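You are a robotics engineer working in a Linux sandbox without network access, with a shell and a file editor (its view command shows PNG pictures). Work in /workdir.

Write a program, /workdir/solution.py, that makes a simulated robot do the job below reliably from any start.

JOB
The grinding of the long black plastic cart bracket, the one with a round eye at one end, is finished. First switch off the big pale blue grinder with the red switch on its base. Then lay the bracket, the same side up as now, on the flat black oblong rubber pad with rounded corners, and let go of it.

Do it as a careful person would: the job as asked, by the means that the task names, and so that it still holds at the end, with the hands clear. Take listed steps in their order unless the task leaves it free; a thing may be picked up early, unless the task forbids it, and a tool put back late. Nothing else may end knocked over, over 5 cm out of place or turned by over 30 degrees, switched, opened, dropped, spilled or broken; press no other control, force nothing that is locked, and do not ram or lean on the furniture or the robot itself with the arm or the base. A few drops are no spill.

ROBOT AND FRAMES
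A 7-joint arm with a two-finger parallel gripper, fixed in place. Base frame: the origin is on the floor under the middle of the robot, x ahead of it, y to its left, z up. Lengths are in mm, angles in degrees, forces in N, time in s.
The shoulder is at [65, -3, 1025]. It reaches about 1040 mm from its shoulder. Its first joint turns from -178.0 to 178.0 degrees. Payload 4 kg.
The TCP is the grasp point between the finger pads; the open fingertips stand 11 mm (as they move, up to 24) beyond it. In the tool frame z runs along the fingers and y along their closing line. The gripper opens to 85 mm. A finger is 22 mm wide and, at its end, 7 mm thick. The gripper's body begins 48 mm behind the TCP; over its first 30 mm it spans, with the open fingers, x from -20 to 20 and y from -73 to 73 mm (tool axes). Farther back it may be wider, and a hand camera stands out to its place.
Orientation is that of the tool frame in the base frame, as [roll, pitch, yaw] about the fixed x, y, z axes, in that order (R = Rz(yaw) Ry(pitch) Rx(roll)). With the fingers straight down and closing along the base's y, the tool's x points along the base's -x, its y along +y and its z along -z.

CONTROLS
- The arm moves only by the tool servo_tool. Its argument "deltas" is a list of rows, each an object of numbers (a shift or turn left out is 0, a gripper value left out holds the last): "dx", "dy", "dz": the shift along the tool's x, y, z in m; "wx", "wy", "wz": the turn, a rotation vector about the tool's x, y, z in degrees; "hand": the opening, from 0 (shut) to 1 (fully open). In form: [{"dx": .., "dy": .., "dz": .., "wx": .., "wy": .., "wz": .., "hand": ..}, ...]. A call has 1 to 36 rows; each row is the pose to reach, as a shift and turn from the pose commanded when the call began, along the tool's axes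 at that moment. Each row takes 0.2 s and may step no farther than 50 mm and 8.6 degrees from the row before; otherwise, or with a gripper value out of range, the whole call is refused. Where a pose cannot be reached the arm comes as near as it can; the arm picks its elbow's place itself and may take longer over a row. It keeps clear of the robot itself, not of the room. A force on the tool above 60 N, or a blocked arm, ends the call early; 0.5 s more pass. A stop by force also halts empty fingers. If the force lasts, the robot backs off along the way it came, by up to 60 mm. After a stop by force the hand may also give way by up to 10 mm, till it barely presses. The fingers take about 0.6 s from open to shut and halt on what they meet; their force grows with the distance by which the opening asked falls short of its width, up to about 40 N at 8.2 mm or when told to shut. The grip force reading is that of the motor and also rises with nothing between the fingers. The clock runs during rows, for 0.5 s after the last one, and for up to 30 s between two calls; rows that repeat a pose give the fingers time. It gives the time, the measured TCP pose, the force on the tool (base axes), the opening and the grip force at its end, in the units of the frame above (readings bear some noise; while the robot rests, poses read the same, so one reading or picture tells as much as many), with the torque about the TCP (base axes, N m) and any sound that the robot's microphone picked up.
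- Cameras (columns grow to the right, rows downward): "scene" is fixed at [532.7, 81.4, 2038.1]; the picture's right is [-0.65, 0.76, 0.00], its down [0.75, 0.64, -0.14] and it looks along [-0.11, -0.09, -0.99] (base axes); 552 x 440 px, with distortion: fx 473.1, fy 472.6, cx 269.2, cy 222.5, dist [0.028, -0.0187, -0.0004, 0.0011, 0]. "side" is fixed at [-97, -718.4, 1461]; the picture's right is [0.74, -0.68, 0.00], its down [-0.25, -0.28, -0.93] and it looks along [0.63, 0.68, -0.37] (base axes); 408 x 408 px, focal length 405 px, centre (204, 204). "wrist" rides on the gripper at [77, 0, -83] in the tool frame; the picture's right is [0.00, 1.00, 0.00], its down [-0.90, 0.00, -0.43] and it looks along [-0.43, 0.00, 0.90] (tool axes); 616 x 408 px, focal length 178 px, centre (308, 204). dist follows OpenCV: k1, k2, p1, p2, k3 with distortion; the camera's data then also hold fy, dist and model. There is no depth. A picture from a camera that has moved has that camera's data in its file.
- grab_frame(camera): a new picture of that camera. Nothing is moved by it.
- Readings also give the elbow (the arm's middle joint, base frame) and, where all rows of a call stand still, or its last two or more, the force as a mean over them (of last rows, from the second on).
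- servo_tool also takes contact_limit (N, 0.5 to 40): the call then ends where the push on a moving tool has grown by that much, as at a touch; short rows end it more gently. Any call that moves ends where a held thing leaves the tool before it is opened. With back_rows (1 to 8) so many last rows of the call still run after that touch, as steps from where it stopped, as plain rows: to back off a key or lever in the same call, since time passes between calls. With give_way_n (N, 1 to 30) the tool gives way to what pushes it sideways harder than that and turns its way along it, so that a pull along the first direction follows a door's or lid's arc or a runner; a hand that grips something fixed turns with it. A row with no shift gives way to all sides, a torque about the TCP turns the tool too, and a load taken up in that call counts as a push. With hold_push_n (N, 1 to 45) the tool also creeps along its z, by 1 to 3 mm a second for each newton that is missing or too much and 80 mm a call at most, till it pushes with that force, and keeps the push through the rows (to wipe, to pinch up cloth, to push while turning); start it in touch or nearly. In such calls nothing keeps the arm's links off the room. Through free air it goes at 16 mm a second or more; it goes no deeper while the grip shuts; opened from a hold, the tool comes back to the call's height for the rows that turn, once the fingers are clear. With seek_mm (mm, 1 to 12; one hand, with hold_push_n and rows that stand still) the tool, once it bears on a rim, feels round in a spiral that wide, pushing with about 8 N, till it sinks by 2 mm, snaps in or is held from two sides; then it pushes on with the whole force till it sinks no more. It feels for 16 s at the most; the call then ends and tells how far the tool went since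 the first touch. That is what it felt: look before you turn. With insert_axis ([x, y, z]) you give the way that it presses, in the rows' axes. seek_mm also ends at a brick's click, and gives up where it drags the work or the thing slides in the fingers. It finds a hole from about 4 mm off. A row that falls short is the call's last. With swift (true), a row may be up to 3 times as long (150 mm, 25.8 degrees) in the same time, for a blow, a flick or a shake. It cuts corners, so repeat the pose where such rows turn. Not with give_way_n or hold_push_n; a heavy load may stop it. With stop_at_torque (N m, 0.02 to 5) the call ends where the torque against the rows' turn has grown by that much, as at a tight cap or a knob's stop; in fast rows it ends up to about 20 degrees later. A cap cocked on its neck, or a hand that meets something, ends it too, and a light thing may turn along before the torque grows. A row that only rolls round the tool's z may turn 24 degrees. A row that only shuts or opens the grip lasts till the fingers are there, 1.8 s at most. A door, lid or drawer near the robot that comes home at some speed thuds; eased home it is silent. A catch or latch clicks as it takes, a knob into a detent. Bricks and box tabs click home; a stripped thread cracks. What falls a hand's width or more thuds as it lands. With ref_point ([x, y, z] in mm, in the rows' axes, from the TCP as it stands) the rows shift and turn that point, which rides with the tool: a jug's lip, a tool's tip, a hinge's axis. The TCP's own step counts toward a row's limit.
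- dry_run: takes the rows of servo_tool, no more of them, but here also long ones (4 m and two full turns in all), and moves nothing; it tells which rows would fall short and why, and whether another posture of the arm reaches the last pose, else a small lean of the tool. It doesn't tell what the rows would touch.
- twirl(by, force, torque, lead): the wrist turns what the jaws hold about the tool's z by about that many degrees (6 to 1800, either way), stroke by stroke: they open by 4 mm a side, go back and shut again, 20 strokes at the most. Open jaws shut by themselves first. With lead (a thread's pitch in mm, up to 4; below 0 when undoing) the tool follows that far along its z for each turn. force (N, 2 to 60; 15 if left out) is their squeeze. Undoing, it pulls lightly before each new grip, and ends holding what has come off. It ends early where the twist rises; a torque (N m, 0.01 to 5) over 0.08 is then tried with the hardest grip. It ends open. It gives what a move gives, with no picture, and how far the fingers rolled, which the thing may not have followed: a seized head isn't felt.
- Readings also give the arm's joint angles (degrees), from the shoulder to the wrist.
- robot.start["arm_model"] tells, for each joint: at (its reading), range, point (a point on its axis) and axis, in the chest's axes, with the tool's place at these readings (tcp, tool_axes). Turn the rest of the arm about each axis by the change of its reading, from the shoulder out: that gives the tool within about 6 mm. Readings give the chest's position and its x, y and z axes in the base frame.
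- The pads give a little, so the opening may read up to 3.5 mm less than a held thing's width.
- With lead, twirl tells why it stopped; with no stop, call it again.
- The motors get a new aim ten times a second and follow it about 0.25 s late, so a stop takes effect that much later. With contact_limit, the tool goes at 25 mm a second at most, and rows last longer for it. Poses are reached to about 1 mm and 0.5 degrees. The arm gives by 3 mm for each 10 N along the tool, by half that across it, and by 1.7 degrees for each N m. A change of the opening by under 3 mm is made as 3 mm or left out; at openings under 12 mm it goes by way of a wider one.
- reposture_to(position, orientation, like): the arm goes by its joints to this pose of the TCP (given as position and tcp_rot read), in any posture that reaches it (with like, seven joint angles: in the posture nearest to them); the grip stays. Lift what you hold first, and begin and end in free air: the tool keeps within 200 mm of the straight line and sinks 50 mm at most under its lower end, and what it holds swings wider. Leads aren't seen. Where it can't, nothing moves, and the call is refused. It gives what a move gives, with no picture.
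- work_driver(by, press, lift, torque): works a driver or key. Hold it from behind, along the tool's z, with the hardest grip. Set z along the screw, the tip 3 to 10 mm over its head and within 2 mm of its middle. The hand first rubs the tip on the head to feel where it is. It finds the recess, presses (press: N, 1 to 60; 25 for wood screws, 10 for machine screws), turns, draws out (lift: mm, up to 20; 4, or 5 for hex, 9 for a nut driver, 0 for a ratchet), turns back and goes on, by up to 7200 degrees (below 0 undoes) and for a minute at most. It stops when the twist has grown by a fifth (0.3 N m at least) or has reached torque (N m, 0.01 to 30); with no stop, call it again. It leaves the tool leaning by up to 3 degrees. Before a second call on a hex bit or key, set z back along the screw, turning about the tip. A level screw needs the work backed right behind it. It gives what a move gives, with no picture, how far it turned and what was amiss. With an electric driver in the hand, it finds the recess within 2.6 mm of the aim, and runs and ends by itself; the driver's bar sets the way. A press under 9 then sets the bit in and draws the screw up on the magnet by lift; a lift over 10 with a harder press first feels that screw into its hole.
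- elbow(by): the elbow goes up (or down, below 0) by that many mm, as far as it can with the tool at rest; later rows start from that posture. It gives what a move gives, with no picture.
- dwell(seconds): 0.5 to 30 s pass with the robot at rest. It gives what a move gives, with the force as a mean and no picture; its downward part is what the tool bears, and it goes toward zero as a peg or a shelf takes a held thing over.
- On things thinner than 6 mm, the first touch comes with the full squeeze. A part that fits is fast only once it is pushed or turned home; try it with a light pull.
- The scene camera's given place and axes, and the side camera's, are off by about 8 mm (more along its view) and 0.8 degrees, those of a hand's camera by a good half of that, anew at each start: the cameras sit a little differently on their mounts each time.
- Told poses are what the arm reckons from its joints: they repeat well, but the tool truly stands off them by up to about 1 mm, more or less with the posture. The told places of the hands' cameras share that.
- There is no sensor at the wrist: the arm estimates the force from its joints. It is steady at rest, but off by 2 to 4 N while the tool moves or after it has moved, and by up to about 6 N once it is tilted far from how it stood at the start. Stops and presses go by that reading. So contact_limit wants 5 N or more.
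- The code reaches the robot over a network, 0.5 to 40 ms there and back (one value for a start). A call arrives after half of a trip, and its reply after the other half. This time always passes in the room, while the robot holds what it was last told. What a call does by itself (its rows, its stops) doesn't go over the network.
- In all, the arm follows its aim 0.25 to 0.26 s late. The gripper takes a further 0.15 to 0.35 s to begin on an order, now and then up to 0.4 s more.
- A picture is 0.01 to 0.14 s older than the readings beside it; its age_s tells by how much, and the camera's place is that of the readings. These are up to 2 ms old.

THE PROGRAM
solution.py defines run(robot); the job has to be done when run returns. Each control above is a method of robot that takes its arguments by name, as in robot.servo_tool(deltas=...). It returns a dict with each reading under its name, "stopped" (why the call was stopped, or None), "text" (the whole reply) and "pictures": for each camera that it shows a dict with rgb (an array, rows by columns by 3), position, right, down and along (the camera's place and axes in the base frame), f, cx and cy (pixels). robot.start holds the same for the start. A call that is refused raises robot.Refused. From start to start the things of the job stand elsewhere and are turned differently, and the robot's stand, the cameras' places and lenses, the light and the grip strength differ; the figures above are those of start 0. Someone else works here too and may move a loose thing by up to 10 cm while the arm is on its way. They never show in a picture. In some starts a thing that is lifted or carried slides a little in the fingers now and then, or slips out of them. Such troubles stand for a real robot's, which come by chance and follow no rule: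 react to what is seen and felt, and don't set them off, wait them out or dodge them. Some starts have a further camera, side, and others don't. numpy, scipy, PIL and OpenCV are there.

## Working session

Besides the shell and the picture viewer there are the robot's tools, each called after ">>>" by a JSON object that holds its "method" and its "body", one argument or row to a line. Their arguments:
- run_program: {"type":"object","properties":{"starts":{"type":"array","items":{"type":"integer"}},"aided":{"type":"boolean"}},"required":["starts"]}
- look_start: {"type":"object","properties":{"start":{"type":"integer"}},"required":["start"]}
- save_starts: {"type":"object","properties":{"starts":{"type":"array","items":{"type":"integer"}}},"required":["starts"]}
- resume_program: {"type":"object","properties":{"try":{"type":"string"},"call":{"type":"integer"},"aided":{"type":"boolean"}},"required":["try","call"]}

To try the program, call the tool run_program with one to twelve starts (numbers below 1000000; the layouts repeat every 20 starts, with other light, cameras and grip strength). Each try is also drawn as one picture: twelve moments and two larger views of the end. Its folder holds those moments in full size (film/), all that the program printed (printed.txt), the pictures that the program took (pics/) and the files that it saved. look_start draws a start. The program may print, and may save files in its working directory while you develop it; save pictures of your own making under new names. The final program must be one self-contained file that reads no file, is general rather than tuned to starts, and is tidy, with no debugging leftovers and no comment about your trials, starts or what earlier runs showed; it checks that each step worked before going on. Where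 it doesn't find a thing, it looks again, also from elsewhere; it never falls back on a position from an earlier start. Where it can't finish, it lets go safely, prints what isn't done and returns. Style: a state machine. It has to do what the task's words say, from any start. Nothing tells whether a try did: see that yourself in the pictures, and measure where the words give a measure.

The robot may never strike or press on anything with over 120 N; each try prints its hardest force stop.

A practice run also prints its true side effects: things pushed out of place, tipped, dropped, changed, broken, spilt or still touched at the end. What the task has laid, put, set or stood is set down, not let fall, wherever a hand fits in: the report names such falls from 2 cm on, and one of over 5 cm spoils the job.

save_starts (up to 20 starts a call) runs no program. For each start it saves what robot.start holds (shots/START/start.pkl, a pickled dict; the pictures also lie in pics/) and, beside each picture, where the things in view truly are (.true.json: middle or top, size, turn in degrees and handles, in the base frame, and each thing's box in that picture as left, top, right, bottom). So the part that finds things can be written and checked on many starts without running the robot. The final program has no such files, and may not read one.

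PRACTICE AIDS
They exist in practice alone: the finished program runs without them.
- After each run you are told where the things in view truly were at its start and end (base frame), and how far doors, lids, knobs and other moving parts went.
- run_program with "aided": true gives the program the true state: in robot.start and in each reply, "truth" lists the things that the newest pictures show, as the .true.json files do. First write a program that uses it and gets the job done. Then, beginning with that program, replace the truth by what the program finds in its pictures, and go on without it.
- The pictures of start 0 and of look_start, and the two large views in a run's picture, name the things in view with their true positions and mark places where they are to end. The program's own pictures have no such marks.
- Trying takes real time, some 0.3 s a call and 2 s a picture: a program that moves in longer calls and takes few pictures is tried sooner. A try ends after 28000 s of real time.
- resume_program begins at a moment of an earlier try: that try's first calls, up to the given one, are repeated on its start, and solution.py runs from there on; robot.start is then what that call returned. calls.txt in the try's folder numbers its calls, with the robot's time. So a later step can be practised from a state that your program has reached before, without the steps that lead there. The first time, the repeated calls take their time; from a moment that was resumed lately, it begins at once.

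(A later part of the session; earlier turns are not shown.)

```bash
cd /workdir; cat > summ.py <<'E'
import pickle, json, numpy as np, cv2
for s in range(20):
    d=pickle.load(open(f'shots/{s}/start.pkl','rb'))
    print('==',s,d['position'],d['tcp_rot'],d['joint angles'],d['chest position'],list(d['pictures']), [p['rgb'].shape[:2] for p in d['pictures'].values()], [p['f'] for p in d['pictures'].values()])
    for c,p in d['pictures'].items(): print('   ',c,p['position'],p['along'],p.get('dist'))
    t=json.load(open(f'shots/{s}/pics/000_scene.true.json'))
    for x in t['things']:
        print('   ',{k:v for k,v in x.items()})
E
python3 summ.py
```

```text
== 0 [231.5, 296.2, 1228.2] [180.0, 0.0, -180.0] [60.5, 5.7, 0.9, 66.8, -0.1, 107.4, 120.4] [-0.3, 0.1, 1024.7] ['scene', 'wrist', 'side'] [(440, 552), (408, 616), (408, 408)] [473.1, 177.5, 404.9]
    scene [ 532.7   81.4 2038.1] [-0.1086 -0.0927 -0.9898] [ 0.028  -0.0187 -0.0004  0.0011  0.    ]
    wrist [ 154.1  297.8 1312.2] [ 0.4292  0.0012 -0.9033] None
    side [ -97.  -718.4 1461. ] [ 0.6286  0.6815 -0.3747] None
    {'name': 'big grinder switch', 'centre': [623.0, 275.0, 952.0], 'handles': [[617.0, 275.0, 955.0]], 'moves': 'turns', 'axis': [0.0, 1.0, 0.0], 'pivot': [634.0, 275.0, 947.0], 'now': 25.0, 'shut_open': [-25.0, 25.0], 'box': [304, 381, 315, 393]}
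    {'name': 'cracked cart bracket', 'centre': [575.0, 71.0, 1053.0], 'size': [202.0, 48.0, 38.0], 'yaw': -90.0, 'tilt': 0, 'foot_top_z': [1034.0, 1072.0], 'box': [209, 274, 292, 348]}
    {'name': 'rubber pad', 'centre': [611.0, -372.0, 908.0], 'size': [87.0, 117.0, 16.0], 'yaw': -86.0, 'tilt': 0, 'foot_top_z': [900.0, 916.0], 'box': [84, 180, 132, 229]}
    {'name': 'big grinder left eye shield', 'centre': [613.0, 520.0, 1145.0], 'handles': [[577.0, 520.0, 1106.0]], 'moves': 'turns', 'axis': [0.0, 1.0, 0.0], 'pivot': [655.0, 520.0, 1184.0], 'now': -48.0, 'shut_open': [-48.0, 160.0], 'box': [402, 443, 415, 450]}
== 1 [333.9, 172.9, 1264.3] [180.0, 0.0, -180.0] [30.1, 5.2, -2.3, 60.4, 0.2, 114.4, 147.7] [0.1, -0.1, 1024.9] ['scene', 'wrist', 'side'] [(440, 552), (408, 616), (408, 408)] [432.7, 177.5, 560.1]
    scene [ 439.2 -213.9 2017.4] [-0.0631  0.1805 -0.9815] [ 0.028  -0.0187 -0.0004  0.0011  0.    ]
    wrist [ 255.7  173.3 1348.2] [ 4.306e-01  9.000e-04 -9.026e-01] None
    side [  48.1  765.3 1270.4] [ 0.4583 -0.8733 -0.1654] None
    {'name': 'big grinder switch', 'centre': [523.0, 275.0, 952.0], 'handles': [[517.0, 275.0, 955.0]], 'moves': 'turns', 'axis': [0.0, 1.0, 0.0], 'pivot': [534.0, 275.0, 947.0], 'now': 25.0, 'shut_open': [-25.0, 25.0], 'box': [356, 137, 365, 146]}
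    {'name': 'cracked cart bracket', 'centre': [475.0, 71.0, 1053.0], 'size': [202.0, 48.0, 38.0], 'yaw': -90.0, 'tilt': 0, 'foot_top_z': [1034.0, 1072.0], 'box': [304, 154, 346, 242]}
    {'name': 'rubber pad', 'centre': [539.0, -322.0, 908.0], 'size': [87.0, 117.0, 16.0], 'yaw': 110.0, 'tilt': 0, 'foot_top_z': [900.0, 916.0], 'box': [268, 351, 316, 389]}
    {'name': 'big grinder right eye shield', 'centre': [611.0, 70.0, 1199.0], 'handles': [[660.0, 70.0, 1216.0]], 'moves': 'turns', 'axis': [0.0, 1.0, 0.0], 'pivot': [555.0, 70.0, 1184.0], 'now': 160.0, 'shut_open': [-48.0, 160.0], 'box': [367, 163, 443, 243]}
    {'name': 'coarse grinding wheel', 'centre': [620.0, 70.0, 1062.0], 'moves': 'turns', 'axis': [0.0, -1.0, 0.0], 'pivot': [620.0, 70.0, 1062.0], 'now': 128839.4, 'shut_open': [0.0, 360.0], 'box': [341, 195, 368, 221]}
    {'name': 'big grinder left eye shield', 'centre': [513.0, 520.0, 1145.0], 'handles': [[477.0, 520.0, 1106.0]], 'moves': 'turns', 'axis': [0.0, 1.0, 0.0], 'pivot': [555.0, 520.0, 1184.0], 'now': -48.0, 'shut_open': [-48.0, 160.0], 'box': [376, -6, 432, 44]}
    {'name': 'backing pad', 'centre': [535.0, 28.0, 912.0], 'size': [124.0, 124.0, 24.0], 'yaw': -90.0, 'tilt': 0, 'foot_top_z': [900.0, 924.0], 'box': [310, 212, 358, 259]}
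== 2 [357.3, -289.5, 1228.2] [-180.0, 0.0, -180.0] [-45.5, 16.6, -1.8, 52.9, 0.6, 110.4, -136.1] [-0.1, -0.0, 1024.8] ['scene', 'wrist', 'side'] [(440, 552), (408, 616), (408, 408)] [568.5, 177.5, 560.5]
    scene [ 625.9  -58.5 2008.9] [-0.2307 -0.0187 -0.9728] [ 0.028  -0.0187 -0.0004  0.0011  0.    ]
    wrist [ 281.3 -287.9 1312.2] [ 0.4301 -0.0015 -0.9027] None
    side [ 164.  1096.3 1323.1] [ 0.2357 -0.9575 -0.1666] None
    {'name': 'big grinder switch', 'centre': [573.0, 225.0, 952.0], 'handles': [[567.0, 225.0, 955.0]], 'moves': 'turns', 'axis': [0.0, 1.0, 0.0], 'pivot': [584.0, 225.0, 947.0], 'now': 25.0, 'shut_open': [-25.0, 25.0], 'box': [422, 338, 433, 352]}
    {'name': 'cracked cart bracket', 'centre': [525.0, 21.0, 1053.0], 'size': [202.0, 48.0, 38.0], 'yaw': -90.0, 'tilt': 0, 'foot_top_z': [1034.0, 1072.0], 'box': [262, 290, 385, 323]}
    {'name': 'rubber pad', 'centre': [587.0, -367.0, 908.0], 'size': [87.0, 117.0, 16.0], 'yaw': -19.0, 'tilt': 0, 'foot_top_z': [900.0, 916.0], 'box': [79, 298, 145, 355]}
    {'name': 'drill bit', 'centre': [556.0, -220.0, 902.0], 'size': [62.0, 4.0, 4.0], 'yaw': 6.0, 'tilt': 0, 'foot_top_z': [900.0, 904.0], 'box': [188, 302, 190, 334]}
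    {'name': 'drill bit', 'centre': [554.0, -214.0, 902.0], 'size': [60.0, 4.0, 4.0], 'yaw': 6.0, 'tilt': 0, 'foot_top_z': [900.0, 904.0], 'box': [191, 302, 195, 333]}
    {'name': 'drill bit', 'centre': [553.0, -207.0, 902.0], 'size': [58.0, 4.0, 4.0], 'yaw': 6.0, 'tilt': 0, 'foot_top_z': [900.0, 904.0], 'box': [195, 302, 198, 332]}
    {'name': 'drill bit', 'centre': [552.0, -201.0, 902.0], 'size': [56.0, 4.0, 4.0], 'yaw': 6.0, 'tilt': 0, 'foot_top_z': [900.0, 904.0], 'box': [199, 302, 201, 332]}
    {'name': 'drill bit', 'centre': [551.0, -194.0, 902.0], 'size': [54.0, 4.0, 4.0], 'yaw': 6.0, 'tilt': 0, 'foot_top_z': [900.0, 904.0], 'box': [202, 302, 204, 331]}
    {'name': 'drill bit', 'centre': [550.0, -187.0, 902.0], 'size': [52.0, 4.0, 4.0], 'yaw': 6.0, 'tilt': 0, 'foot_top_z': [900.0, 904.0], 'box': [206, 303, 208, 330]}
    {'name': 'drill bit', 'centre': [548.0, -181.0, 902.0], 'size': [50.0, 4.0, 4.0], 'yaw': 6.0, 'tilt': 0, 'foot_top_z': [900.0, 904.0], 'box': [209, 303, 212, 329]}
    {'name': 'big grinder right eye shield', 'centre': [661.0, 20.0, 1199.0], 'handles': [[710.0, 20.0, 1216.0]], 'moves': 'turns', 'axis': [0.0, 1.0, 0.0], 'pivot': [605.0, 20.0, 1184.0], 'now': 160.0, 'shut_open': [-48.0, 160.0], 'box': [271, 352, 381, 443]}
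    {'name': 'hex nut', 'centre': [661.0, -202.0, 909.0], 'size': [22.0, 19.0, 10.0], 'yaw': 17.0, 'tilt': 0, 'foot_top_z': [904.0, 914.0], 'box': [186, 369, 198, 381]}
== 3 [414.7, 197.2, 1228.4] [-179.9, 0.1, 180.0] [16.2, 16.4, -20.8, 54.4, 6.2, 110.1, 146.0] [0.1, -0.2, 1024.8] ['scene', 'wrist', 'side'] [(440, 552), (408, 616), (408, 408)] [483.3, 177.5, 560.5]
    scene [ 420.3 -316.2 1990.2] [ 0.075   0.3168 -0.9455] [ 0.028  -0.0187 -0.0004  0.0011  0.    ]
    wrist [ 336.8  196.3 1312.1] [ 0.4328 -0.0022 -0.9015] None
    side [  66.8  712.7 1341. ] [ 0.5489 -0.7998 -0.2429] None
    {'name': 'big grinder switch', 'centre': [623.0, 275.0, 952.0], 'handles': [[617.0, 275.0, 955.0]], 'moves': 'turns', 'axis': [0.0, 1.0, 0.0], 'pivot': [634.0, 275.0, 947.0], 'now': 25.0, 'shut_open': [-25.0, 25.0], 'box': [286, 113, 296, 121]}
    {'name': 'cracked cart bracket', 'centre': [575.0, 71.0, 1053.0], 'size': [202.0, 48.0, 38.0], 'yaw': -90.0, 'tilt': 0, 'foot_top_z': [1034.0, 1072.0], 'box': [274, 133, 314, 227]}
    {'name': 'rubber pad', 'centre': [668.0, -311.0, 908.0], 'size': [87.0, 117.0, 16.0], 'yaw': -172.0, 'tilt': 0, 'foot_top_z': [900.0, 916.0], 'box': [351, 324, 402, 381]}
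    {'name': 'big grinder right eye shield', 'centre': [711.0, 70.0, 1199.0], 'handles': [[760.0, 70.0, 1216.0]], 'moves': 'turns', 'axis': [0.0, 1.0, 0.0], 'pivot': [655.0, 70.0, 1184.0], 'now': 160.0, 'shut_open': [-48.0, 160.0], 'box': [336, 88, 413, 176]}
    {'name': 'coarse grinding wheel', 'centre': [720.0, 70.0, 1062.0], 'moves': 'turns', 'axis': [0.0, -1.0, 0.0], 'pivot': [720.0, 70.0, 1062.0], 'now': 128215.6, 'shut_open': [0.0, 360.0], 'box': [313, 158, 348, 189]}
    {'name': 'big grinder left eye shield', 'centre': [613.0, 520.0, 1145.0], 'handles': [[577.0, 520.0, 1106.0]], 'moves': 'turns', 'axis': [0.0, 1.0, 0.0], 'pivot': [655.0, 520.0, 1184.0], 'now': -48.0, 'shut_open': [-48.0, 160.0], 'box': [246, -5, 279, 20]}
    {'name': 'backing pad', 'centre': [635.0, 28.0, 912.0], 'size': [124.0, 124.0, 24.0], 'yaw': -90.0, 'tilt': 0, 'foot_top_z': [900.0, 924.0], 'box': [293, 198, 346, 240]}
== 4 [424.8, 176.5, 1228.1] [-180.0, 0.1, 179.9] [12.3, 16.3, -21.6, 54.6, 6.3, 110.0, 149.0] [-0.2, 0.0, 1024.7] ['scene', 'wrist', 'side'] [(440, 552), (408, 616), (408, 408)] [471.4, 177.5, 506.3]
    scene [ 634.6 -176.4 1966.8] [-0.2767  0.1365 -0.9512] [ 0.028  -0.0187 -0.0004  0.0011  0.    ]
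    wrist [ 347.4  177.8 1311.9] [ 4.317e-01  7.000e-04 -9.021e-01] None
    side [  62.8 -881.6 1342.5] [ 0.4271  0.8621 -0.2728] None
    {'name': 'big grinder switch', 'centre': [523.0, 225.0, 952.0], 'handles': [[517.0, 225.0, 955.0]], 'moves': 'turns', 'axis': [0.0, 1.0, 0.0], 'pivot': [534.0, 225.0, 947.0], 'now': 25.0, 'shut_open': [-25.0, 25.0], 'box': [400, 238, 409, 246]}
    {'name': 'cracked cart bracket', 'centre': [475.0, 21.0, 1053.0], 'size': [202.0, 48.0, 38.0], 'yaw': -90.0, 'tilt': 0, 'foot_top_z': [1034.0, 1072.0], 'box': [270, 223, 366, 284]}
    {'name': 'rubber pad', 'centre': [515.0, -329.0, 908.0], 'size': [87.0, 117.0, 16.0], 'yaw': 19.0, 'tilt': 0, 'foot_top_z': [900.0, 916.0], 'box': [148, 326, 204, 384]}
    {'name': 'big grinder right eye shield', 'centre': [611.0, 20.0, 1199.0], 'handles': [[660.0, 20.0, 1216.0]], 'moves': 'turns', 'axis': [0.0, 1.0, 0.0], 'pivot': [555.0, 20.0, 1184.0], 'now': 160.0, 'shut_open': [-48.0, 160.0], 'box': [314, 263, 426, 355]}
    {'name': 'coarse grinding wheel', 'centre': [620.0, 20.0, 1062.0], 'moves': 'turns', 'axis': [0.0, -1.0, 0.0], 'pivot': [620.0, 20.0, 1062.0], 'now': 129255.2, 'shut_open': [0.0, 360.0], 'box': [324, 273, 345, 295]}
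    {'name': 'big grinder left eye shield', 'centre': [513.0, 470.0, 1145.0], 'handles': [[477.0, 470.0, 1106.0]], 'moves': 'turns', 'axis': [0.0, 1.0, 0.0], 'pivot': [555.0, 470.0, 1184.0], 'now': -48.0, 'shut_open': [-48.0, 160.0], 'box': [488, 138, 554, 180]}
    {'name': 'fine grinding wheel', 'centre': [620.0, 470.0, 1062.0], 'moves': 'turns', 'axis': [0.0, -1.0, 0.0], 'pivot': [620.0, 470.0, 1062.0], 'now': 129255.2, 'shut_open': [0.0, 360.0], 'box': [508, 173, 546, 208]}
    {'name': 'backing pad', 'centre': [535.0, -22.0, 912.0], 'size': [124.0, 124.0, 24.0], 'yaw': -90.0, 'tilt': 0, 'foot_top_z': [900.0, 924.0], 'box': [280, 274, 327, 330]}
== 5 [315.0, -206.1, 1228.0] [180.0, 0.0, 180.0] [-21.1, 3.3, 20.0, 69.6, -1.2, 107.2, -139.3] [-0.0, -0.1, 1024.9] ['scene', 'wrist', 'side'] [(440, 552), (408, 616), (408, 408)] [482.4, 177.5, 550.6]
    scene [ 682.5   29.5 2020.8] [-0.1978 -0.1068 -0.9744] [ 0.028  -0.0187 -0.0004  0.0011  0.    ]
    wrist [ 239.1 -205.4 1311.9] [ 0.4315 -0.0022 -0.9021] None
    side [  83.4  633.  1462.8] [ 0.4961 -0.7754 -0.3908] None
    {'name': 'big grinder switch', 'centre': [623.0, 225.0, 952.0], 'handles': [[617.0, 225.0, 955.0]], 'moves': 'turns', 'axis': [0.0, 1.0, 0.0], 'pivot': [634.0, 225.0, 947.0], 'now': 25.0, 'shut_open': [-25.0, 25.0], 'box': [360, 348, 371, 360]}
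    {'name': 'cracked cart bracket', 'centre': [575.0, 21.0, 1053.0], 'size': [202.0, 48.0, 38.0], 'yaw': -90.0, 'tilt': 0, 'foot_top_z': [1034.0, 1072.0], 'box': [247, 254, 341, 315]}
    {'name': 'rubber pad', 'centre': [663.0, -416.0, 908.0], 'size': [87.0, 117.0, 16.0], 'yaw': -98.0, 'tilt': 0, 'foot_top_z': [900.0, 916.0], 'box': [88, 213, 138, 264]}
    {'name': 'drill bit', 'centre': [598.0, -181.0, 902.0], 'size': [50.0, 4.0, 4.0], 'yaw': 6.0, 'tilt': 0, 'foot_top_z': [900.0, 904.0], 'box': [206, 250, 216, 269]}
    {'name': 'drill bit', 'centre': [600.0, -187.0, 902.0], 'size': [52.0, 4.0, 4.0], 'yaw': 6.0, 'tilt': 0, 'foot_top_z': [900.0, 904.0], 'box': [204, 249, 213, 268]}
    {'name': 'drill bit', 'centre': [601.0, -194.0, 902.0], 'size': [54.0, 4.0, 4.0], 'yaw': 6.0, 'tilt': 0, 'foot_top_z': [900.0, 904.0], 'box': [200, 247, 211, 268]}
    {'name': 'drill bit', 'centre': [602.0, -200.0, 902.0], 'size': [56.0, 4.0, 4.0], 'yaw': 6.0, 'tilt': 0, 'foot_top_z': [900.0, 904.0], 'box': [198, 246, 209, 268]}
    {'name': 'drill bit', 'centre': [603.0, -207.0, 902.0], 'size': [58.0, 4.0, 4.0], 'yaw': 6.0, 'tilt': 0, 'foot_top_z': [900.0, 904.0], 'box': [195, 245, 206, 268]}
    {'name': 'drill bit', 'centre': [604.0, -214.0, 902.0], 'size': [60.0, 4.0, 4.0], 'yaw': 6.0, 'tilt': 0, 'foot_top_z': [900.0, 904.0], 'box': [192, 244, 204, 267]}
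    {'name': 'drill bit', 'centre': [606.0, -220.0, 902.0], 'size': [62.0, 4.0, 4.0], 'yaw': 6.0, 'tilt': 0, 'foot_top_z': [900.0, 904.0], 'box': [189, 242, 201, 266]}
== 6 [285.3, -245.4, 1252.8] [180.0, -0.1, 179.9] [-27.6, 5.5, 23.9, 62.7, -2.3, 112.3, -129.6] [-0.1, -0.1, 1024.8] ['scene', 'wrist', 'side'] [(440, 552), (408, 616), (408, 408)] [502.0, 177.5, 538.4]
    scene [ 250.2 -186.7 2027.5] [ 0.1503  0.1342 -0.9795] [ 0.028  -0.0187 -0.0004  0.0011  0.    ]
    wrist [ 208.7 -247.  1337.3] [ 0.4289 -0.0018 -0.9033] None
    side [-122.6  555.6 1477.2] [ 0.6246 -0.6775 -0.3884] None
    {'name': 'big grinder switch', 'centre': [523.0, 225.0, 952.0], 'handles': [[517.0, 225.0, 955.0]], 'moves': 'turns', 'axis': [0.0, 1.0, 0.0], 'pivot': [534.0, 225.0, 947.0], 'now': 25.0, 'shut_open': [-25.0, 25.0], 'box': [202, 101, 214, 111]}
    {'name': 'cracked cart bracket', 'centre': [475.0, 21.0, 1053.0], 'size': [202.0, 48.0, 38.0], 'yaw': -90.0, 'tilt': 0, 'foot_top_z': [1034.0, 1072.0], 'box': [220, 126, 305, 204]}
    {'name': 'rubber pad', 'centre': [564.0, -388.0, 908.0], 'size': [87.0, 117.0, 16.0], 'yaw': -178.0, 'tilt': 0, 'foot_top_z': [900.0, 916.0], 'box': [402, 245, 460, 298]}
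    {'name': 'drill bit', 'centre': [503.0, -207.0, 902.0], 'size': [58.0, 4.0, 4.0], 'yaw': 6.0, 'tilt': 0, 'foot_top_z': [900.0, 904.0], 'box': [339, 231, 355, 252]}
    {'name': 'drill bit', 'centre': [502.0, -200.0, 902.0], 'size': [56.0, 4.0, 4.0], 'yaw': 6.0, 'tilt': 0, 'foot_top_z': [900.0, 904.0], 'box': [336, 229, 352, 250]}
    {'name': 'drill bit', 'centre': [504.0, -214.0, 902.0], 'size': [60.0, 4.0, 4.0], 'yaw': 6.0, 'tilt': 0, 'foot_top_z': [900.0, 904.0], 'box': [341, 232, 357, 254]}
    {'name': 'drill bit', 'centre': [501.0, -194.0, 902.0], 'size': [54.0, 4.0, 4.0], 'yaw': 6.0, 'tilt': 0, 'foot_top_z': [900.0, 904.0], 'box': [335, 228, 349, 248]}
    {'name': 'drill bit', 'centre': [506.0, -220.0, 902.0], 'size': [62.0, 4.0, 4.0], 'yaw': 6.0, 'tilt': 0, 'foot_top_z': [900.0, 904.0], 'box': [344, 232, 360, 256]}
    {'name': 'drill bit', 'centre': [500.0, -187.0, 902.0], 'size': [52.0, 4.0, 4.0], 'yaw': 6.0, 'tilt': 0, 'foot_top_z': [900.0, 904.0], 'box': [332, 227, 346, 246]}
    {'name': 'drill bit', 'centre': [498.0, -181.0, 902.0], 'size': [50.0, 4.0, 4.0], 'yaw': 6.0, 'tilt': 0, 'foot_top_z': [900.0, 904.0], 'box': [330, 226, 343, 245]}
    {'name': 'big grinder right eye shield', 'centre': [611.0, 20.0, 1199.0], 'handles': [[660.0, 20.0, 1216.0]], 'moves': 'turns', 'axis': [0.0, 1.0, 0.0], 'pivot': [555.0, 20.0, 1184.0], 'now': 160.0, 'shut_open': [-48.0, 160.0], 'box': [266, 31, 366, 131]}
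== 7 [338.7, -163.7, 1227.3] [-180.0, -0.1, -179.8] [-1.3, 2.6, 31.9, 70.7, -1.4, 107.1, -147.1] [0.3, -0.1, 1024.7] ['scene', 'wrist', 'side'] [(440, 552), (408, 616), (408, 408)] [500.0, 177.5, 519.3]
    scene [ 552.1  -42.4 2040.9] [-0.0745 -0.0255 -0.9969] [ 0.028  -0.0187 -0.0004  0.0011  0.    ]
< truncated lines 90-209 >
...0, 30.0], 'yaw': -90.0, 'tilt': 0, 'foot_top_z': [900.0, 930.0], 'box': [368, 266, 408, 304]}
    {'name': 'hex nut', 'centre': [636.0, -179.0, 909.0], 'size': [15.0, 13.0, 6.0], 'yaw': -165.0, 'tilt': 13, 'foot_top_z': [904.0, 914.0], 'box': [389, 274, 396, 281]}
== 14 [398.4, 228.7, 1228.1] [179.9, 0.0, -179.9] [30.5, 15.8, -5.3, 54.3, 1.4, 110.0, 145.0] [-0.1, 0.1, 1024.8] ['scene', 'wrist', 'side'] [(440, 552), (408, 616), (408, 408)] [428.9, 177.5, 560.5]
    scene [ 544.4 -296.8 1963.3] [-0.1375  0.2719 -0.9524] [ 0.028  -0.0187 -0.0004  0.0011  0.    ]
    wrist [ 320.   227.8 1312.4] [ 0.4289  0.0041 -0.9034] None
    side [-113.6  647.7 1264.1] [ 0.7217 -0.6741 -0.1572] None
    {'name': 'big grinder switch', 'centre': [573.0, 275.0, 952.0], 'handles': [[567.0, 275.0, 955.0]], 'moves': 'turns', 'axis': [0.0, 1.0, 0.0], 'pivot': [584.0, 275.0, 947.0], 'now': 25.0, 'shut_open': [-25.0, 25.0], 'box': [365, 157, 374, 167]}
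    {'name': 'cracked cart bracket', 'centre': [525.0, 71.0, 1053.0], 'size': [202.0, 48.0, 38.0], 'yaw': -90.0, 'tilt': 0, 'foot_top_z': [1034.0, 1072.0], 'box': [301, 166, 352, 250]}
    {'name': 'rubber pad', 'centre': [559.0, -290.0, 908.0], 'size': [87.0, 117.0, 16.0], 'yaw': -10.0, 'tilt': 0, 'foot_top_z': [900.0, 916.0], 'box': [243, 335, 291, 391]}
    {'name': 'big grinder right eye shield', 'centre': [661.0, 70.0, 1199.0], 'handles': [[710.0, 70.0, 1216.0]], 'moves': 'turns', 'axis': [0.0, 1.0, 0.0], 'pivot': [605.0, 70.0, 1184.0], 'now': 160.0, 'shut_open': [-48.0, 160.0], 'box': [365, 173, 447, 253]}
    {'name': 'big grinder left eye shield', 'centre': [563.0, 520.0, 1145.0], 'handles': [[527.0, 520.0, 1106.0]], 'moves': 'turns', 'axis': [0.0, 1.0, 0.0], 'pivot': [605.0, 520.0, 1184.0], 'now': -48.0, 'shut_open': [-48.0, 160.0], 'box': [393, 8, 454, 67]}
    {'name': 'coarse grinding wheel', 'centre': [670.0, 70.0, 1062.0], 'moves': 'turns', 'axis': [0.0, -1.0, 0.0], 'pivot': [670.0, 70.0, 1062.0], 'now': 128007.7, 'shut_open': [0.0, 360.0], 'box': [343, 205, 369, 236]}
    {'name': 'backing pad', 'centre': [585.0, 28.0, 912.0], 'size': [124.0, 124.0, 24.0], 'yaw': -90.0, 'tilt': 0, 'foot_top_z': [900.0, 924.0], 'box': [309, 227, 358, 275]}
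    {'name': 'fine grinding wheel', 'centre': [670.0, 520.0, 1062.0], 'moves': 'turns', 'axis': [0.0, -1.0, 0.0], 'pivot': [670.0, 520.0, 1062.0], 'now': 128007.7, 'shut_open': [0.0, 360.0], 'box': [412, 47, 442, 87]}
== 15 [346.1, -148.1, 1249.9] [180.0, 0.1, 180.0] [4.1, 3.6, 35.6, 65.6, -2.3, 111.4, -149.4] [0.0, -0.1, 1024.7] ['scene', 'wrist', 'side'] [(440, 552), (408, 616), (408, 408)] [501.3, 177.5, 502.3]
    scene [ 469.4  192.8 1991.1] [-0.0682 -0.2027 -0.9769] [ 0.028  -0.0187 -0.0004  0.0011  0.    ]
    wrist [ 270.  -148.9 1333.6] [ 4.319e-01  6.000e-04 -9.019e-01] None
    side [-211.2  493.  1421.8] [ 0.7768 -0.5517 -0.3037] None
    {'name': 'big grinder switch', 'centre': [573.0, 275.0, 952.0], 'handles': [[567.0, 275.0, 955.0]], 'moves': 'turns', 'axis': [0.0, 1.0, 0.0], 'pivot': [584.0, 275.0, 947.0], 'now': 25.0, 'shut_open': [-25.0, 25.0], 'box': [229, 387, 242, 398]}
    {'name': 'cracked cart bracket', 'centre': [525.0, 71.0, 1053.0], 'size': [202.0, 48.0, 38.0], 'yaw': -90.0, 'tilt': 0, 'foot_top_z': [1034.0, 1072.0], 'box': [198, 227, 248, 334]}
    {'name': 'rubber pad', 'centre': [616.0, -281.0, 908.0], 'size': [87.0, 117.0, 16.0], 'yaw': -7.0, 'tilt': 0, 'foot_top_z': [900.0, 916.0], 'box': [122, 127, 164, 177]}
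    {'name': 'big grinder right eye shield', 'centre': [661.0, 70.0, 1199.0], 'handles': [[710.0, 70.0, 1216.0]], 'moves': 'turns', 'axis': [0.0, 1.0, 0.0], 'pivot': [605.0, 70.0, 1184.0], 'now': 160.0, 'shut_open': [-48.0, 160.0], 'box': [78, 248, 172, 356]}
    {'name': 'drill bit', 'centre': [548.0, -131.0, 902.0], 'size': [50.0, 4.0, 4.0], 'yaw': 6.0, 'tilt': 0, 'foot_top_z': [900.0, 904.0], 'box': [181, 200, 201, 209]}
    {'name': 'drill bit', 'centre': [550.0, -137.0, 902.0], 'size': [52.0, 4.0, 4.0], 'yaw': 6.0, 'tilt': 0, 'foot_top_z': [900.0, 904.0], 'box': [179, 197, 200, 208]}
    {'name': 'drill bit', 'centre': [551.0, -144.0, 902.0], 'size': [54.0, 4.0, 4.0], 'yaw': 6.0, 'tilt': 0, 'foot_top_z': [900.0, 904.0], 'box': [177, 195, 200, 205]}
    {'name': 'drill bit', 'centre': [552.0, -151.0, 902.0], 'size': [56.0, 4.0, 4.0], 'yaw': 6.0, 'tilt': 0, 'foot_top_z': [900.0, 904.0], 'box': [175, 191, 199, 203]}
    {'name': 'drill bit', 'centre': [553.0, -157.0, 902.0], 'size': [58.0, 4.0, 4.0], 'yaw': 6.0, 'tilt': 0, 'foot_top_z': [900.0, 904.0], 'box': [173, 189, 198, 200]}
    {'name': 'drill bit', 'centre': [554.0, -164.0, 902.0], 'size': [60.0, 4.0, 4.0], 'yaw': 6.0, 'tilt': 0, 'foot_top_z': [900.0, 904.0], 'box': [172, 186, 197, 199]}
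    {'name': 'drill bit', 'centre': [556.0, -170.0, 902.0], 'size': [62.0, 4.0, 4.0], 'yaw': 6.0, 'tilt': 0, 'foot_top_z': [900.0, 904.0], 'box': [170, 183, 195, 196]}
    {'name': 'coarse grinding wheel', 'centre': [670.0, 70.0, 1062.0], 'moves': 'turns', 'axis': [0.0, -1.0, 0.0], 'pivot': [670.0, 70.0, 1062.0], 'now': 129463.1, 'shut_open': [0.0, 360.0], 'box': [174, 280, 200, 308]}
== 16 [301.9, -224.6, 1227.9] [-180.0, 0.0, -179.9] [-35.3, 3.9, 8.9, 69.0, -0.7, 107.2, -136.0] [0.1, 0.1, 1024.9] ['scene', 'wrist', 'side'] [(440, 552), (408, 616), (408, 408)] [532.2, 177.5, 531.1]
    scene [ 574.5  -77.4 2040.7] [-0.1579 -0.0243 -0.9872] [ 0.028  -0.0187 -0.0004  0.0011  0.    ]
    wrist [ 225.4 -223.9 1311.7] [ 0.4293  0.0012 -0.9032] None
    side [ -81.6  535.5 1504.1] [ 0.632  -0.6537 -0.4162] None
    {'name': 'big grinder switch', 'centre': [573.0, 225.0, 952.0], 'handles': [[567.0, 225.0, 955.0]], 'moves': 'turns', 'axis': [0.0, 1.0, 0.0], 'pivot': [584.0, 225.0, 947.0], 'now': 25.0, 'shut_open': [-25.0, 25.0], 'box': [412, 319, 423, 331]}
    {'name': 'cracked cart bracket', 'centre': [525.0, 21.0, 1053.0], 'size': [202.0, 48.0, 38.0], 'yaw': -90.0, 'tilt': 0, 'foot_top_z': [1034.0, 1072.0], 'box': [271, 267, 383, 303]}
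    {'name': 'rubber pad', 'centre': [627.0, -411.0, 908.0], 'size': [87.0, 117.0, 16.0], 'yaw': -90.0, 'tilt': 0, 'foot_top_z': [900.0, 916.0], 'box': [87, 273, 135, 332]}
    {'name': 'drill bit', 'centre': [548.0, -181.0, 902.0], 'size': [50.0, 4.0, 4.0], 'yaw': 6.0, 'tilt': 0, 'foot_top_z': [900.0, 904.0], 'box': [222, 271, 226, 294]}
    {'name': 'drill bit', 'centre': [550.0, -187.0, 902.0], 'size': [52.0, 4.0, 4.0], 'yaw': 6.0, 'tilt': 0, 'foot_top_z': [900.0, 904.0], 'box': [219, 270, 222, 295]}
    {'name': 'drill bit', 'centre': [551.0, -194.0, 902.0], 'size': [54.0, 4.0, 4.0], 'yaw': 6.0, 'tilt': 0, 'foot_top_z': [900.0, 904.0], 'box': [216, 270, 219, 295]}
    {'name': 'drill bit', 'centre': [552.0, -201.0, 902.0], 'size': [56.0, 4.0, 4.0], 'yaw': 6.0, 'tilt': 0, 'foot_top_z': [900.0, 904.0], 'box': [213, 269, 217, 295]}
    {'name': 'drill bit', 'centre': [553.0, -207.0, 902.0], 'size': [58.0, 4.0, 4.0], 'yaw': 6.0, 'tilt': 0, 'foot_top_z': [900.0, 904.0], 'box': [209, 269, 213, 296]}
    {'name': 'drill bit', 'centre': [554.0, -214.0, 902.0], 'size': [60.0, 4.0, 4.0], 'yaw': 6.0, 'tilt': 0, 'foot_top_z': [900.0, 904.0], 'box': [206, 268, 210, 296]}
    {'name': 'drill bit', 'centre': [556.0, -220.0, 902.0], 'size': [62.0, 4.0, 4.0], 'yaw': 6.0, 'tilt': 0, 'foot_top_z': [900.0, 904.0], 'box': [203, 268, 207, 297]}
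    {'name': 'big grinder right eye shield', 'centre': [661.0, 20.0, 1199.0], 'handles': [[710.0, 20.0, 1216.0]], 'moves': 'turns', 'axis': [0.0, 1.0, 0.0], 'pivot': [605.0, 20.0, 1184.0], 'now': 160.0, 'shut_open': [-48.0, 160.0], 'box': [273, 328, 371, 414]}
== 17 [399.9, 226.9, 1228.0] [180.0, 0.0, 180.0] [28.1, 16.0, -8.9, 54.1, 2.6, 110.0, 144.3] [-0.0, 0.1, 1024.8] ['scene', 'wrist', 'side'] [(440, 552), (408, 616), (408, 408)] [488.8, 177.5, 549.6]
    scene [ 384.5 -329.8 1960.1] [ 0.0258  0.3186 -0.9475] [ 0.028  -0.0187 -0.0004  0.0011  0.    ]
    wrist [ 323.1  228.5 1312.1] [ 0.4304 -0.0018 -0.9027] None
    side [ -24.6  606.3 1447.6] [ 0.569  -0.7381 -0.3626] None
    {'name': 'big grinder switch', 'centre': [573.0, 225.0, 952.0], 'handles': [[567.0, 225.0, 955.0]], 'moves': 'turns', 'axis': [0.0, 1.0, 0.0], 'pivot': [584.0, 225.0, 947.0], 'now': 25.0, 'shut_open': [-25.0, 25.0], 'box': [325, 126, 335, 136]}
    {'name': 'cracked cart bracket', 'centre': [525.0, 21.0, 1053.0], 'size': [202.0, 48.0, 38.0], 'yaw': -90.0, 'tilt': 0, 'foot_top_z': [1034.0, 1072.0], 'box': [308, 148, 338, 250]}
    {'name': 'rubber pad', 'centre': [566.0, -310.0, 908.0], 'size': [87.0, 117.0, 16.0], 'yaw': 179.0, 'tilt': 0, 'foot_top_z': [900.0, 916.0], 'box': [333, 342, 377, 402]}
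    {'name': 'big grinder left eye shield', 'centre': [563.0, 470.0, 1145.0], 'handles': [[527.0, 470.0, 1106.0]], 'moves': 'turns', 'axis': [0.0, 1.0, 0.0], 'pivot': [605.0, 470.0, 1184.0], 'now': -48.0, 'shut_open': [-48.0, 160.0], 'box': [302, -5, 344, 25]}
    {'name': 'big grinder right eye shield', 'centre': [661.0, 20.0, 1199.0], 'handles': [[710.0, 20.0, 1216.0]], 'moves': 'turns', 'axis': [0.0, 1.0, 0.0], 'pivot': [605.0, 20.0, 1184.0], 'now': 160.0, 'shut_open': [-48.0, 160.0], 'box': [377, 116, 457, 205]}
    {'name': 'coarse grinding wheel', 'centre': [670.0, 20.0, 1062.0], 'moves': 'turns', 'axis': [0.0, -1.0, 0.0], 'pivot': [670.0, 20.0, 1062.0], 'now': 127799.8, 'shut_open': [0.0, 360.0], 'box': [346, 180, 383, 213]}
    {'name': 'fine grinding wheel', 'centre': [670.0, 470.0, 1062.0], 'moves': 'turns', 'axis': [0.0, -1.0, 0.0], 'pivot': [670.0, 470.0, 1062.0], 'now': 127799.8, 'shut_open': [0.0, 360.0], 'box': [322, -5, 353, 32]}
    {'name': 'backing pad', 'centre': [585.0, -22.0, 912.0], 'size': [124.0, 124.0, 24.0], 'yaw': -90.0, 'tilt': 0, 'foot_top_z': [900.0, 924.0], 'box': [318, 220, 374, 265]}
== 18 [348.9, -138.2, 1263.9] [-180.0, 0.0, 179.9] [4.5, 4.3, 35.0, 62.1, -2.8, 114.3, -150.7] [0.0, -0.0, 1024.7] ['scene', 'wrist', 'side'] [(440, 552), (408, 616), (408, 408)] [404.5, 177.5, 512.9]
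    scene [ 666.7 -313.  1993.5] [-0.1929  0.2233 -0.9555] [ 0.028  -0.0187 -0.0004  0.0011  0.    ]
    wrist [ 270.2 -138.6 1348.2] [ 4.306e-01  8.000e-04 -9.026e-01] None
    side [ -36.7  586.8 1385. ] [ 0.6325 -0.7212 -0.2825] None
    {'name': 'big grinder switch', 'centre': [623.0, 225.0, 952.0], 'handles': [[617.0, 225.0, 955.0]], 'moves': 'turns', 'axis': [0.0, 1.0, 0.0], 'pivot': [634.0, 225.0, 947.0], 'now': 25.0, 'shut_open': [-25.0, 25.0], 'box': [383, 181, 391, 190]}
    {'name': 'cracked cart bracket', 'centre': [575.0, 21.0, 1053.0], 'size': [202.0, 48.0, 38.0], 'yaw': -90.0, 'tilt': 0, 'foot_top_z': [1034.0, 1072.0], 'box': [302, 182, 364, 253]}
    {'name': 'rubber pad', 'centre': [630.0, -396.0, 908.0], 'size': [87.0, 117.0, 16.0], 'yaw': 173.0, 'tilt': 0, 'foot_top_z': [900.0, 916.0], 'box': [219, 345, 266, 395]}
    {'name': 'big grinder right eye shield', 'centre': [711.0, 20.0, 1199.0], 'handles': [[760.0, 20.0, 1216.0]], 'moves': 'turns', 'axis': [0.0, 1.0, 0.0], 'pivot': [655.0, 20.0, 1184.0], 'now': 160.0, 'shut_open': [-48.0, 160.0], 'box': [356, 200, 442, 278]}
    {'name': 'drill bit', 'centre': [598.0, -181.0, 902.0], 'size': [50.0, 4.0, 4.0], 'yaw': 6.0, 'tilt': 0, 'foot_top_z': [900.0, 904.0], 'box': [277, 289, 293, 300]}
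    {'name': 'drill bit', 'centre': [600.0, -187.0, 902.0], 'size': [52.0, 4.0, 4.0], 'yaw': 6.0, 'tilt': 0, 'foot_top_z': [900.0, 904.0], 'box': [276, 291, 292, 303]}
    {'name': 'drill bit', 'centre': [601.0, -194.0, 902.0], 'size': [54.0, 4.0, 4.0], 'yaw': 6.0, 'tilt': 0, 'foot_top_z': [900.0, 904.0], 'box': [275, 292, 291, 305]}
    {'name': 'drill bit', 'centre': [602.0, -201.0, 902.0], 'size': [56.0, 4.0, 4.0], 'yaw': 6.0, 'tilt': 0, 'foot_top_z': [900.0, 904.0], 'box': [272, 295, 291, 308]}
    {'name': 'drill bit', 'centre': [603.0, -207.0, 902.0], 'size': [58.0, 4.0, 4.0], 'yaw': 6.0, 'tilt': 0, 'foot_top_z': [900.0, 904.0], 'box': [272, 296, 290, 310]}
    {'name': 'drill bit', 'centre': [604.0, -214.0, 902.0], 'size': [60.0, 4.0, 4.0], 'yaw': 6.0, 'tilt': 0, 'foot_top_z': [900.0, 904.0], 'box': [270, 299, 289, 313]}
== 19 [339.6, -162.4, 1255.7] [-180.0, 0.0, 180.0] [0.4, 4.2, 35.4, 63.8, -2.6, 112.7, -146.2] [-0.0, -0.1, 1024.7] ['scene', 'wrist', 'side'] [(440, 552), (408, 616), (408, 408)] [529.8, 177.5, 537.4]
    scene [ 557.9   29.2 1982.3] [-0.1594 -0.0734 -0.9845] [ 0.028  -0.0187 -0.0004  0.0011  0.    ]
    wrist [ 262.1 -163.4 1339.3] [ 4.303e-01 -7.000e-04 -9.027e-01] None
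    side [ 153.5  716.1 1358.8] [ 0.3715 -0.8843 -0.283 ] None
    {'name': 'big grinder switch', 'centre': [573.0, 225.0, 952.0], 'handles': [[567.0, 225.0, 955.0]], 'moves': 'turns', 'axis': [0.0, 1.0, 0.0], 'pivot': [584.0, 225.0, 947.0], 'now': 25.0, 'shut_open': [-25.0, 25.0], 'box': [352, 369, 366, 384]}
    {'name': 'cracked cart bracket', 'centre': [525.0, 21.0, 1053.0], 'size': [202.0, 48.0, 38.0], 'yaw': -90.0, 'tilt': 0, 'foot_top_z': [1034.0, 1072.0], 'box': [214, 272, 327, 339]}
    {'name': 'rubber pad', 'centre': [551.0, -334.0, 908.0], 'size': [87.0, 117.0, 16.0], 'yaw': -180.0, 'tilt': 0, 'foot_top_z': [900.0, 916.0], 'box': [74, 221, 136, 273]}
    {'name': 'big grinder right eye shield', 'centre': [661.0, 20.0, 1199.0], 'handles': [[710.0, 20.0, 1216.0]], 'moves': 'turns', 'axis': [0.0, 1.0, 0.0], 'pivot': [605.0, 20.0, 1184.0], 'now': 160.0, 'shut_open': [-48.0, 160.0], 'box': [166, 340, 289, 449]}
    {'name': 'drill bit', 'centre': [548.0, -181.0, 902.0], 'size': [50.0, 4.0, 4.0], 'yaw': 6.0, 'tilt': 0, 'foot_top_z': [900.0, 904.0], 'box': [171, 263, 181, 287]}
    {'name': 'drill bit', 'centre': [550.0, -187.0, 902.0], 'size': [52.0, 4.0, 4.0], 'yaw': 6.0, 'tilt': 0, 'foot_top_z': [900.0, 904.0], 'box': [167, 262, 177, 286]}
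    {'name': 'drill bit', 'centre': [551.0, -194.0, 902.0], 'size': [54.0, 4.0, 4.0], 'yaw': 6.0, 'tilt': 0, 'foot_top_z': [900.0, 904.0], 'box': [163, 261, 175, 286]}
    {'name': 'drill bit', 'centre': [552.0, -200.0, 902.0], 'size': [56.0, 4.0, 4.0], 'yaw': 6.0, 'tilt': 0, 'foot_top_z': [900.0, 904.0], 'box': [160, 259, 172, 286]}
    {'name': 'drill bit', 'centre': [553.0, -207.0, 902.0], 'size': [58.0, 4.0, 4.0], 'yaw': 6.0, 'tilt': 0, 'foot_top_z': [900.0, 904.0], 'box': [157, 259, 169, 286]}
    {'name': 'drill bit', 'centre': [554.0, -214.0, 902.0], 'size': [60.0, 4.0, 4.0], 'yaw': 6.0, 'tilt': 0, 'foot_top_z': [900.0, 904.0], 'box': [154, 257, 166, 285]}
    {'name': 'drill bit', 'centre': [556.0, -220.0, 902.0], 'size': [62.0, 4.0, 4.0], 'yaw': 6.0, 'tilt': 0, 'foot_top_z': [900.0, 904.0], 'box': [150, 256, 163, 285]}
    {'name': 'coarse grinding wheel', 'centre': [670.0, 20.0, 1062.0], 'moves': 'turns', 'axis': [0.0, -1.0, 0.0], 'pivot': [670.0, 20.0, 1062.0], 'now': 128423.6, 'shut_open': [0.0, 360.0], 'box': [250, 327, 265, 336]}
    {'name': 'backing pad', 'centre': [585.0, -21.0, 912.0], 'size': [124.0, 124.0, 24.0], 'yaw': -90.0, 'tilt': 0, 'foot_top_z': [900.0, 924.0], 'box': [207, 295, 269, 350]}
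```

```bash
cd /workdir; cat > summ.py <<'E'
import pickle, json, numpy as np, cv2
def truth(s):
    T={}
    for c in ['scene','wrist','side']:
        try: t=json.load(open(f'shots/{s}/pics/000_{c}.true.json'))
        except: continue
        for x in t['things']: T.setdefault(x['name'],x)
    return T
if __name__=='__main__':
  names=set()
  for s in range(20):
    d=pickle.load(open(f'shots/{s}/start.pkl','rb'))
    T=truth(s); names|=set(T)
    sw=np.array(T['big grinder switch']['centre']); b=T['cracked cart bracket']; p=T['rubber pad']
    print(s,d['position'],list(d['pictures']),'sw',sw,'br',b['centre']-sw,b['yaw'],b['size'],'pad',p['centre'],p['centre']-sw,p['yaw'],p['size'])
  print(names)
  for c,(n,m) in dict(scene=(3,2),side=(3,2),wrist=(3,2)).items():
    pass
E
python3 summ.py
python3 - <<'E'
import pickle, numpy as np, cv2
for c in ['scene','side','wrist']:
    ims=[]
    for s in range(20):
        d=pickle.load(open(f'/workdir/shots/{s}/start.pkl','rb'))
        if c in d['pictures']:
            im=d['pictures'][c]['rgb'][:,:,::-1].copy()
            cv2.putText(im,str(s),(5,20),0,0.7,(0,255,255),2); ims.append(im)
    while len(ims)%12: ims.append(ims[0]*0)
    for k in range(0,len(ims),12):
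        cv2.imwrite(f'/workdir/pics/m_{c}{k//12}.png',np.vstack([np.hstack(ims[k+i*3:k+i*3+3]) for i in range(4)]))
E
```

```text
0 [231.5, 296.2, 1228.2] ['scene', 'wrist', 'side'] sw [623. 275. 952.] br [ -48. -204.  101.] -90.0 [202.0, 48.0, 38.0] pad [611.0, -372.0, 908.0] [ -12. -647.  -44.] -86.0 [87.0, 117.0, 16.0]
1 [333.9, 172.9, 1264.3] ['scene', 'wrist', 'side'] sw [523. 275. 952.] br [ -48. -204.  101.] -90.0 [202.0, 48.0, 38.0] pad [539.0, -322.0, 908.0] [  16. -597.  -44.] 110.0 [87.0, 117.0, 16.0]
2 [357.3, -289.5, 1228.2] ['scene', 'wrist', 'side'] sw [573. 225. 952.] br [ -48. -204.  101.] -90.0 [202.0, 48.0, 38.0] pad [587.0, -367.0, 908.0] [  14. -592.  -44.] -19.0 [87.0, 117.0, 16.0]
3 [414.7, 197.2, 1228.4] ['scene', 'wrist', 'side'] sw [623. 275. 952.] br [ -48. -204.  101.] -90.0 [202.0, 48.0, 38.0] pad [668.0, -311.0, 908.0] [  45. -586.  -44.] -172.0 [87.0, 117.0, 16.0]
4 [424.8, 176.5, 1228.1] ['scene', 'wrist', 'side'] sw [523. 225. 952.] br [ -48. -204.  101.] -90.0 [202.0, 48.0, 38.0] pad [515.0, -329.0, 908.0] [  -8. -554.  -44.] 19.0 [87.0, 117.0, 16.0]
5 [315.0, -206.1, 1228.0] ['scene', 'wrist', 'side'] sw [623. 225. 952.] br [ -48. -204.  101.] -90.0 [202.0, 48.0, 38.0] pad [663.0, -416.0, 908.0] [  40. -641.  -44.] -98.0 [87.0, 117.0, 16.0]
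6 [285.3, -245.4, 1252.8] ['scene', 'wrist', 'side'] sw [523. 225. 952.] br [ -48. -204.  101.] -90.0 [202.0, 48.0, 38.0] pad [564.0, -388.0, 908.0] [  41. -613.  -44.] -178.0 [87.0, 117.0, 16.0]
7 [338.7, -163.7, 1227.3] ['scene', 'wrist', 'side'] sw [623. 225. 952.] br [ -48. -204.  101.] -90.0 [202.0, 48.0, 38.0] pad [642.0, -396.0, 908.0] [  19. -621.  -44.] 65.0 [87.0, 117.0, 16.0]
8 [256.2, -275.5, 1228.3] ['scene', 'wrist', 'side'] sw [573. 175. 952.] br [ -48. -204.  101.] -90.0 [202.0, 48.0, 38.0] pad [612.0, -464.0, 908.0] [  39. -639.  -44.] -24.0 [87.0, 117.0, 16.0]
9 [373.7, -41.9, 1252.7] ['scene', 'wrist', 'side'] sw [523. 225. 952.] br [ -48. -204.  101.] -90.0 [202.0, 48.0, 38.0] pad [562.0, -403.0, 908.0] [  39. -628.  -44.] 90.0 [87.0, 117.0, 16.0]
10 [372.5, -49.4, 1228.2] ['scene', 'wrist', 'side'] sw [573. 275. 952.] br [ -48. -204.  101.] -90.0 [202.0, 48.0, 38.0] pad [616.0, -327.0, 908.0] [  43. -602.  -44.] 110.0 [87.0, 117.0, 16.0]
11 [353.8, -127.7, 1228.3] ['scene', 'wrist', 'side'] sw [573. 225. 952.] br [ -48. -204.  101.] -90.0 [202.0, 48.0, 38.0] pad [574.0, -413.0, 908.0] [   1. -638.  -44.] -74.0 [87.0, 117.0, 16.0]
12 [375.6, 26.2, 1228.0] ['scene', 'wrist', 'side'] sw [573. 225. 952.] br [ -48. -204.  101.] -90.0 [202.0, 48.0, 38.0] pad [578.0, -321.0, 908.0] [   5. -546.  -44.] -49.0 [87.0, 117.0, 16.0]
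13 [330.0, -181.0, 1227.9] ['scene', 'wrist', 'side'] sw [523. 225. 952.] br [ -48. -204.  101.] -90.0 [202.0, 48.0, 38.0] pad [531.0, -345.0, 908.0] [   8. -570.  -44.] 157.0 [87.0, 117.0, 16.0]
14 [398.4, 228.7, 1228.1] ['scene', 'wrist', 'side'] sw [573. 275. 952.] br [ -48. -204.  101.] -90.0 [202.0, 48.0, 38.0] pad [559.0, -290.0, 908.0] [ -14. -565.  -44.] -10.0 [87.0, 117.0, 16.0]
15 [346.1, -148.1, 1249.9] ['scene', 'wrist', 'side'] sw [573. 275. 952.] br [ -48. -204.  101.] -90.0 [202.0, 48.0, 38.0] pad [616.0, -281.0, 908.0] [  43. -556.  -44.] -7.0 [87.0, 117.0, 16.0]
16 [301.9, -224.6, 1227.9] ['scene', 'wrist', 'side'] sw [573. 225. 952.] br [ -48. -204.  101.] -90.0 [202.0, 48.0, 38.0] pad [627.0, -411.0, 908.0] [  54. -636.  -44.] -90.0 [87.0, 117.0, 16.0]
17 [399.9, 226.9, 1228.0] ['scene', 'wrist', 'side'] sw [573. 225. 952.] br [ -48. -204.  101.] -90.0 [202.0, 48.0, 38.0] pad [566.0, -310.0, 908.0] [  -7. -535.  -44.] 179.0 [87.0, 117.0, 16.0]
18 [348.9, -138.2, 1263.9] ['scene', 'wrist', 'side'] sw [623. 225. 952.] br [ -48. -204.  101.] -90.0 [202.0, 48.0, 38.0] pad [630.0, -396.0, 908.0] [   7. -621.  -44.] 173.0 [87.0, 117.0, 16.0]
19 [339.6, -162.4, 1255.7] ['scene', 'wrist', 'side'] sw [573. 225. 952.] br [ -48. -204.  101.] -90.0 [202.0, 48.0, 38.0] pad [551.0, -334.0, 908.0] [ -22. -559.  -44.] -180.0 [87.0, 117.0, 16.0]
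{'coarse grinding wheel', 'hex nut', 'big grinder left eye shield', 'backing pad', 'shallow tin', 'gusset plate', 'rubber pad', 'drill bit', 'fine grinding wheel', 'cracked cart bracket', 'big grinder right eye shield', 'big grinder switch'}
```

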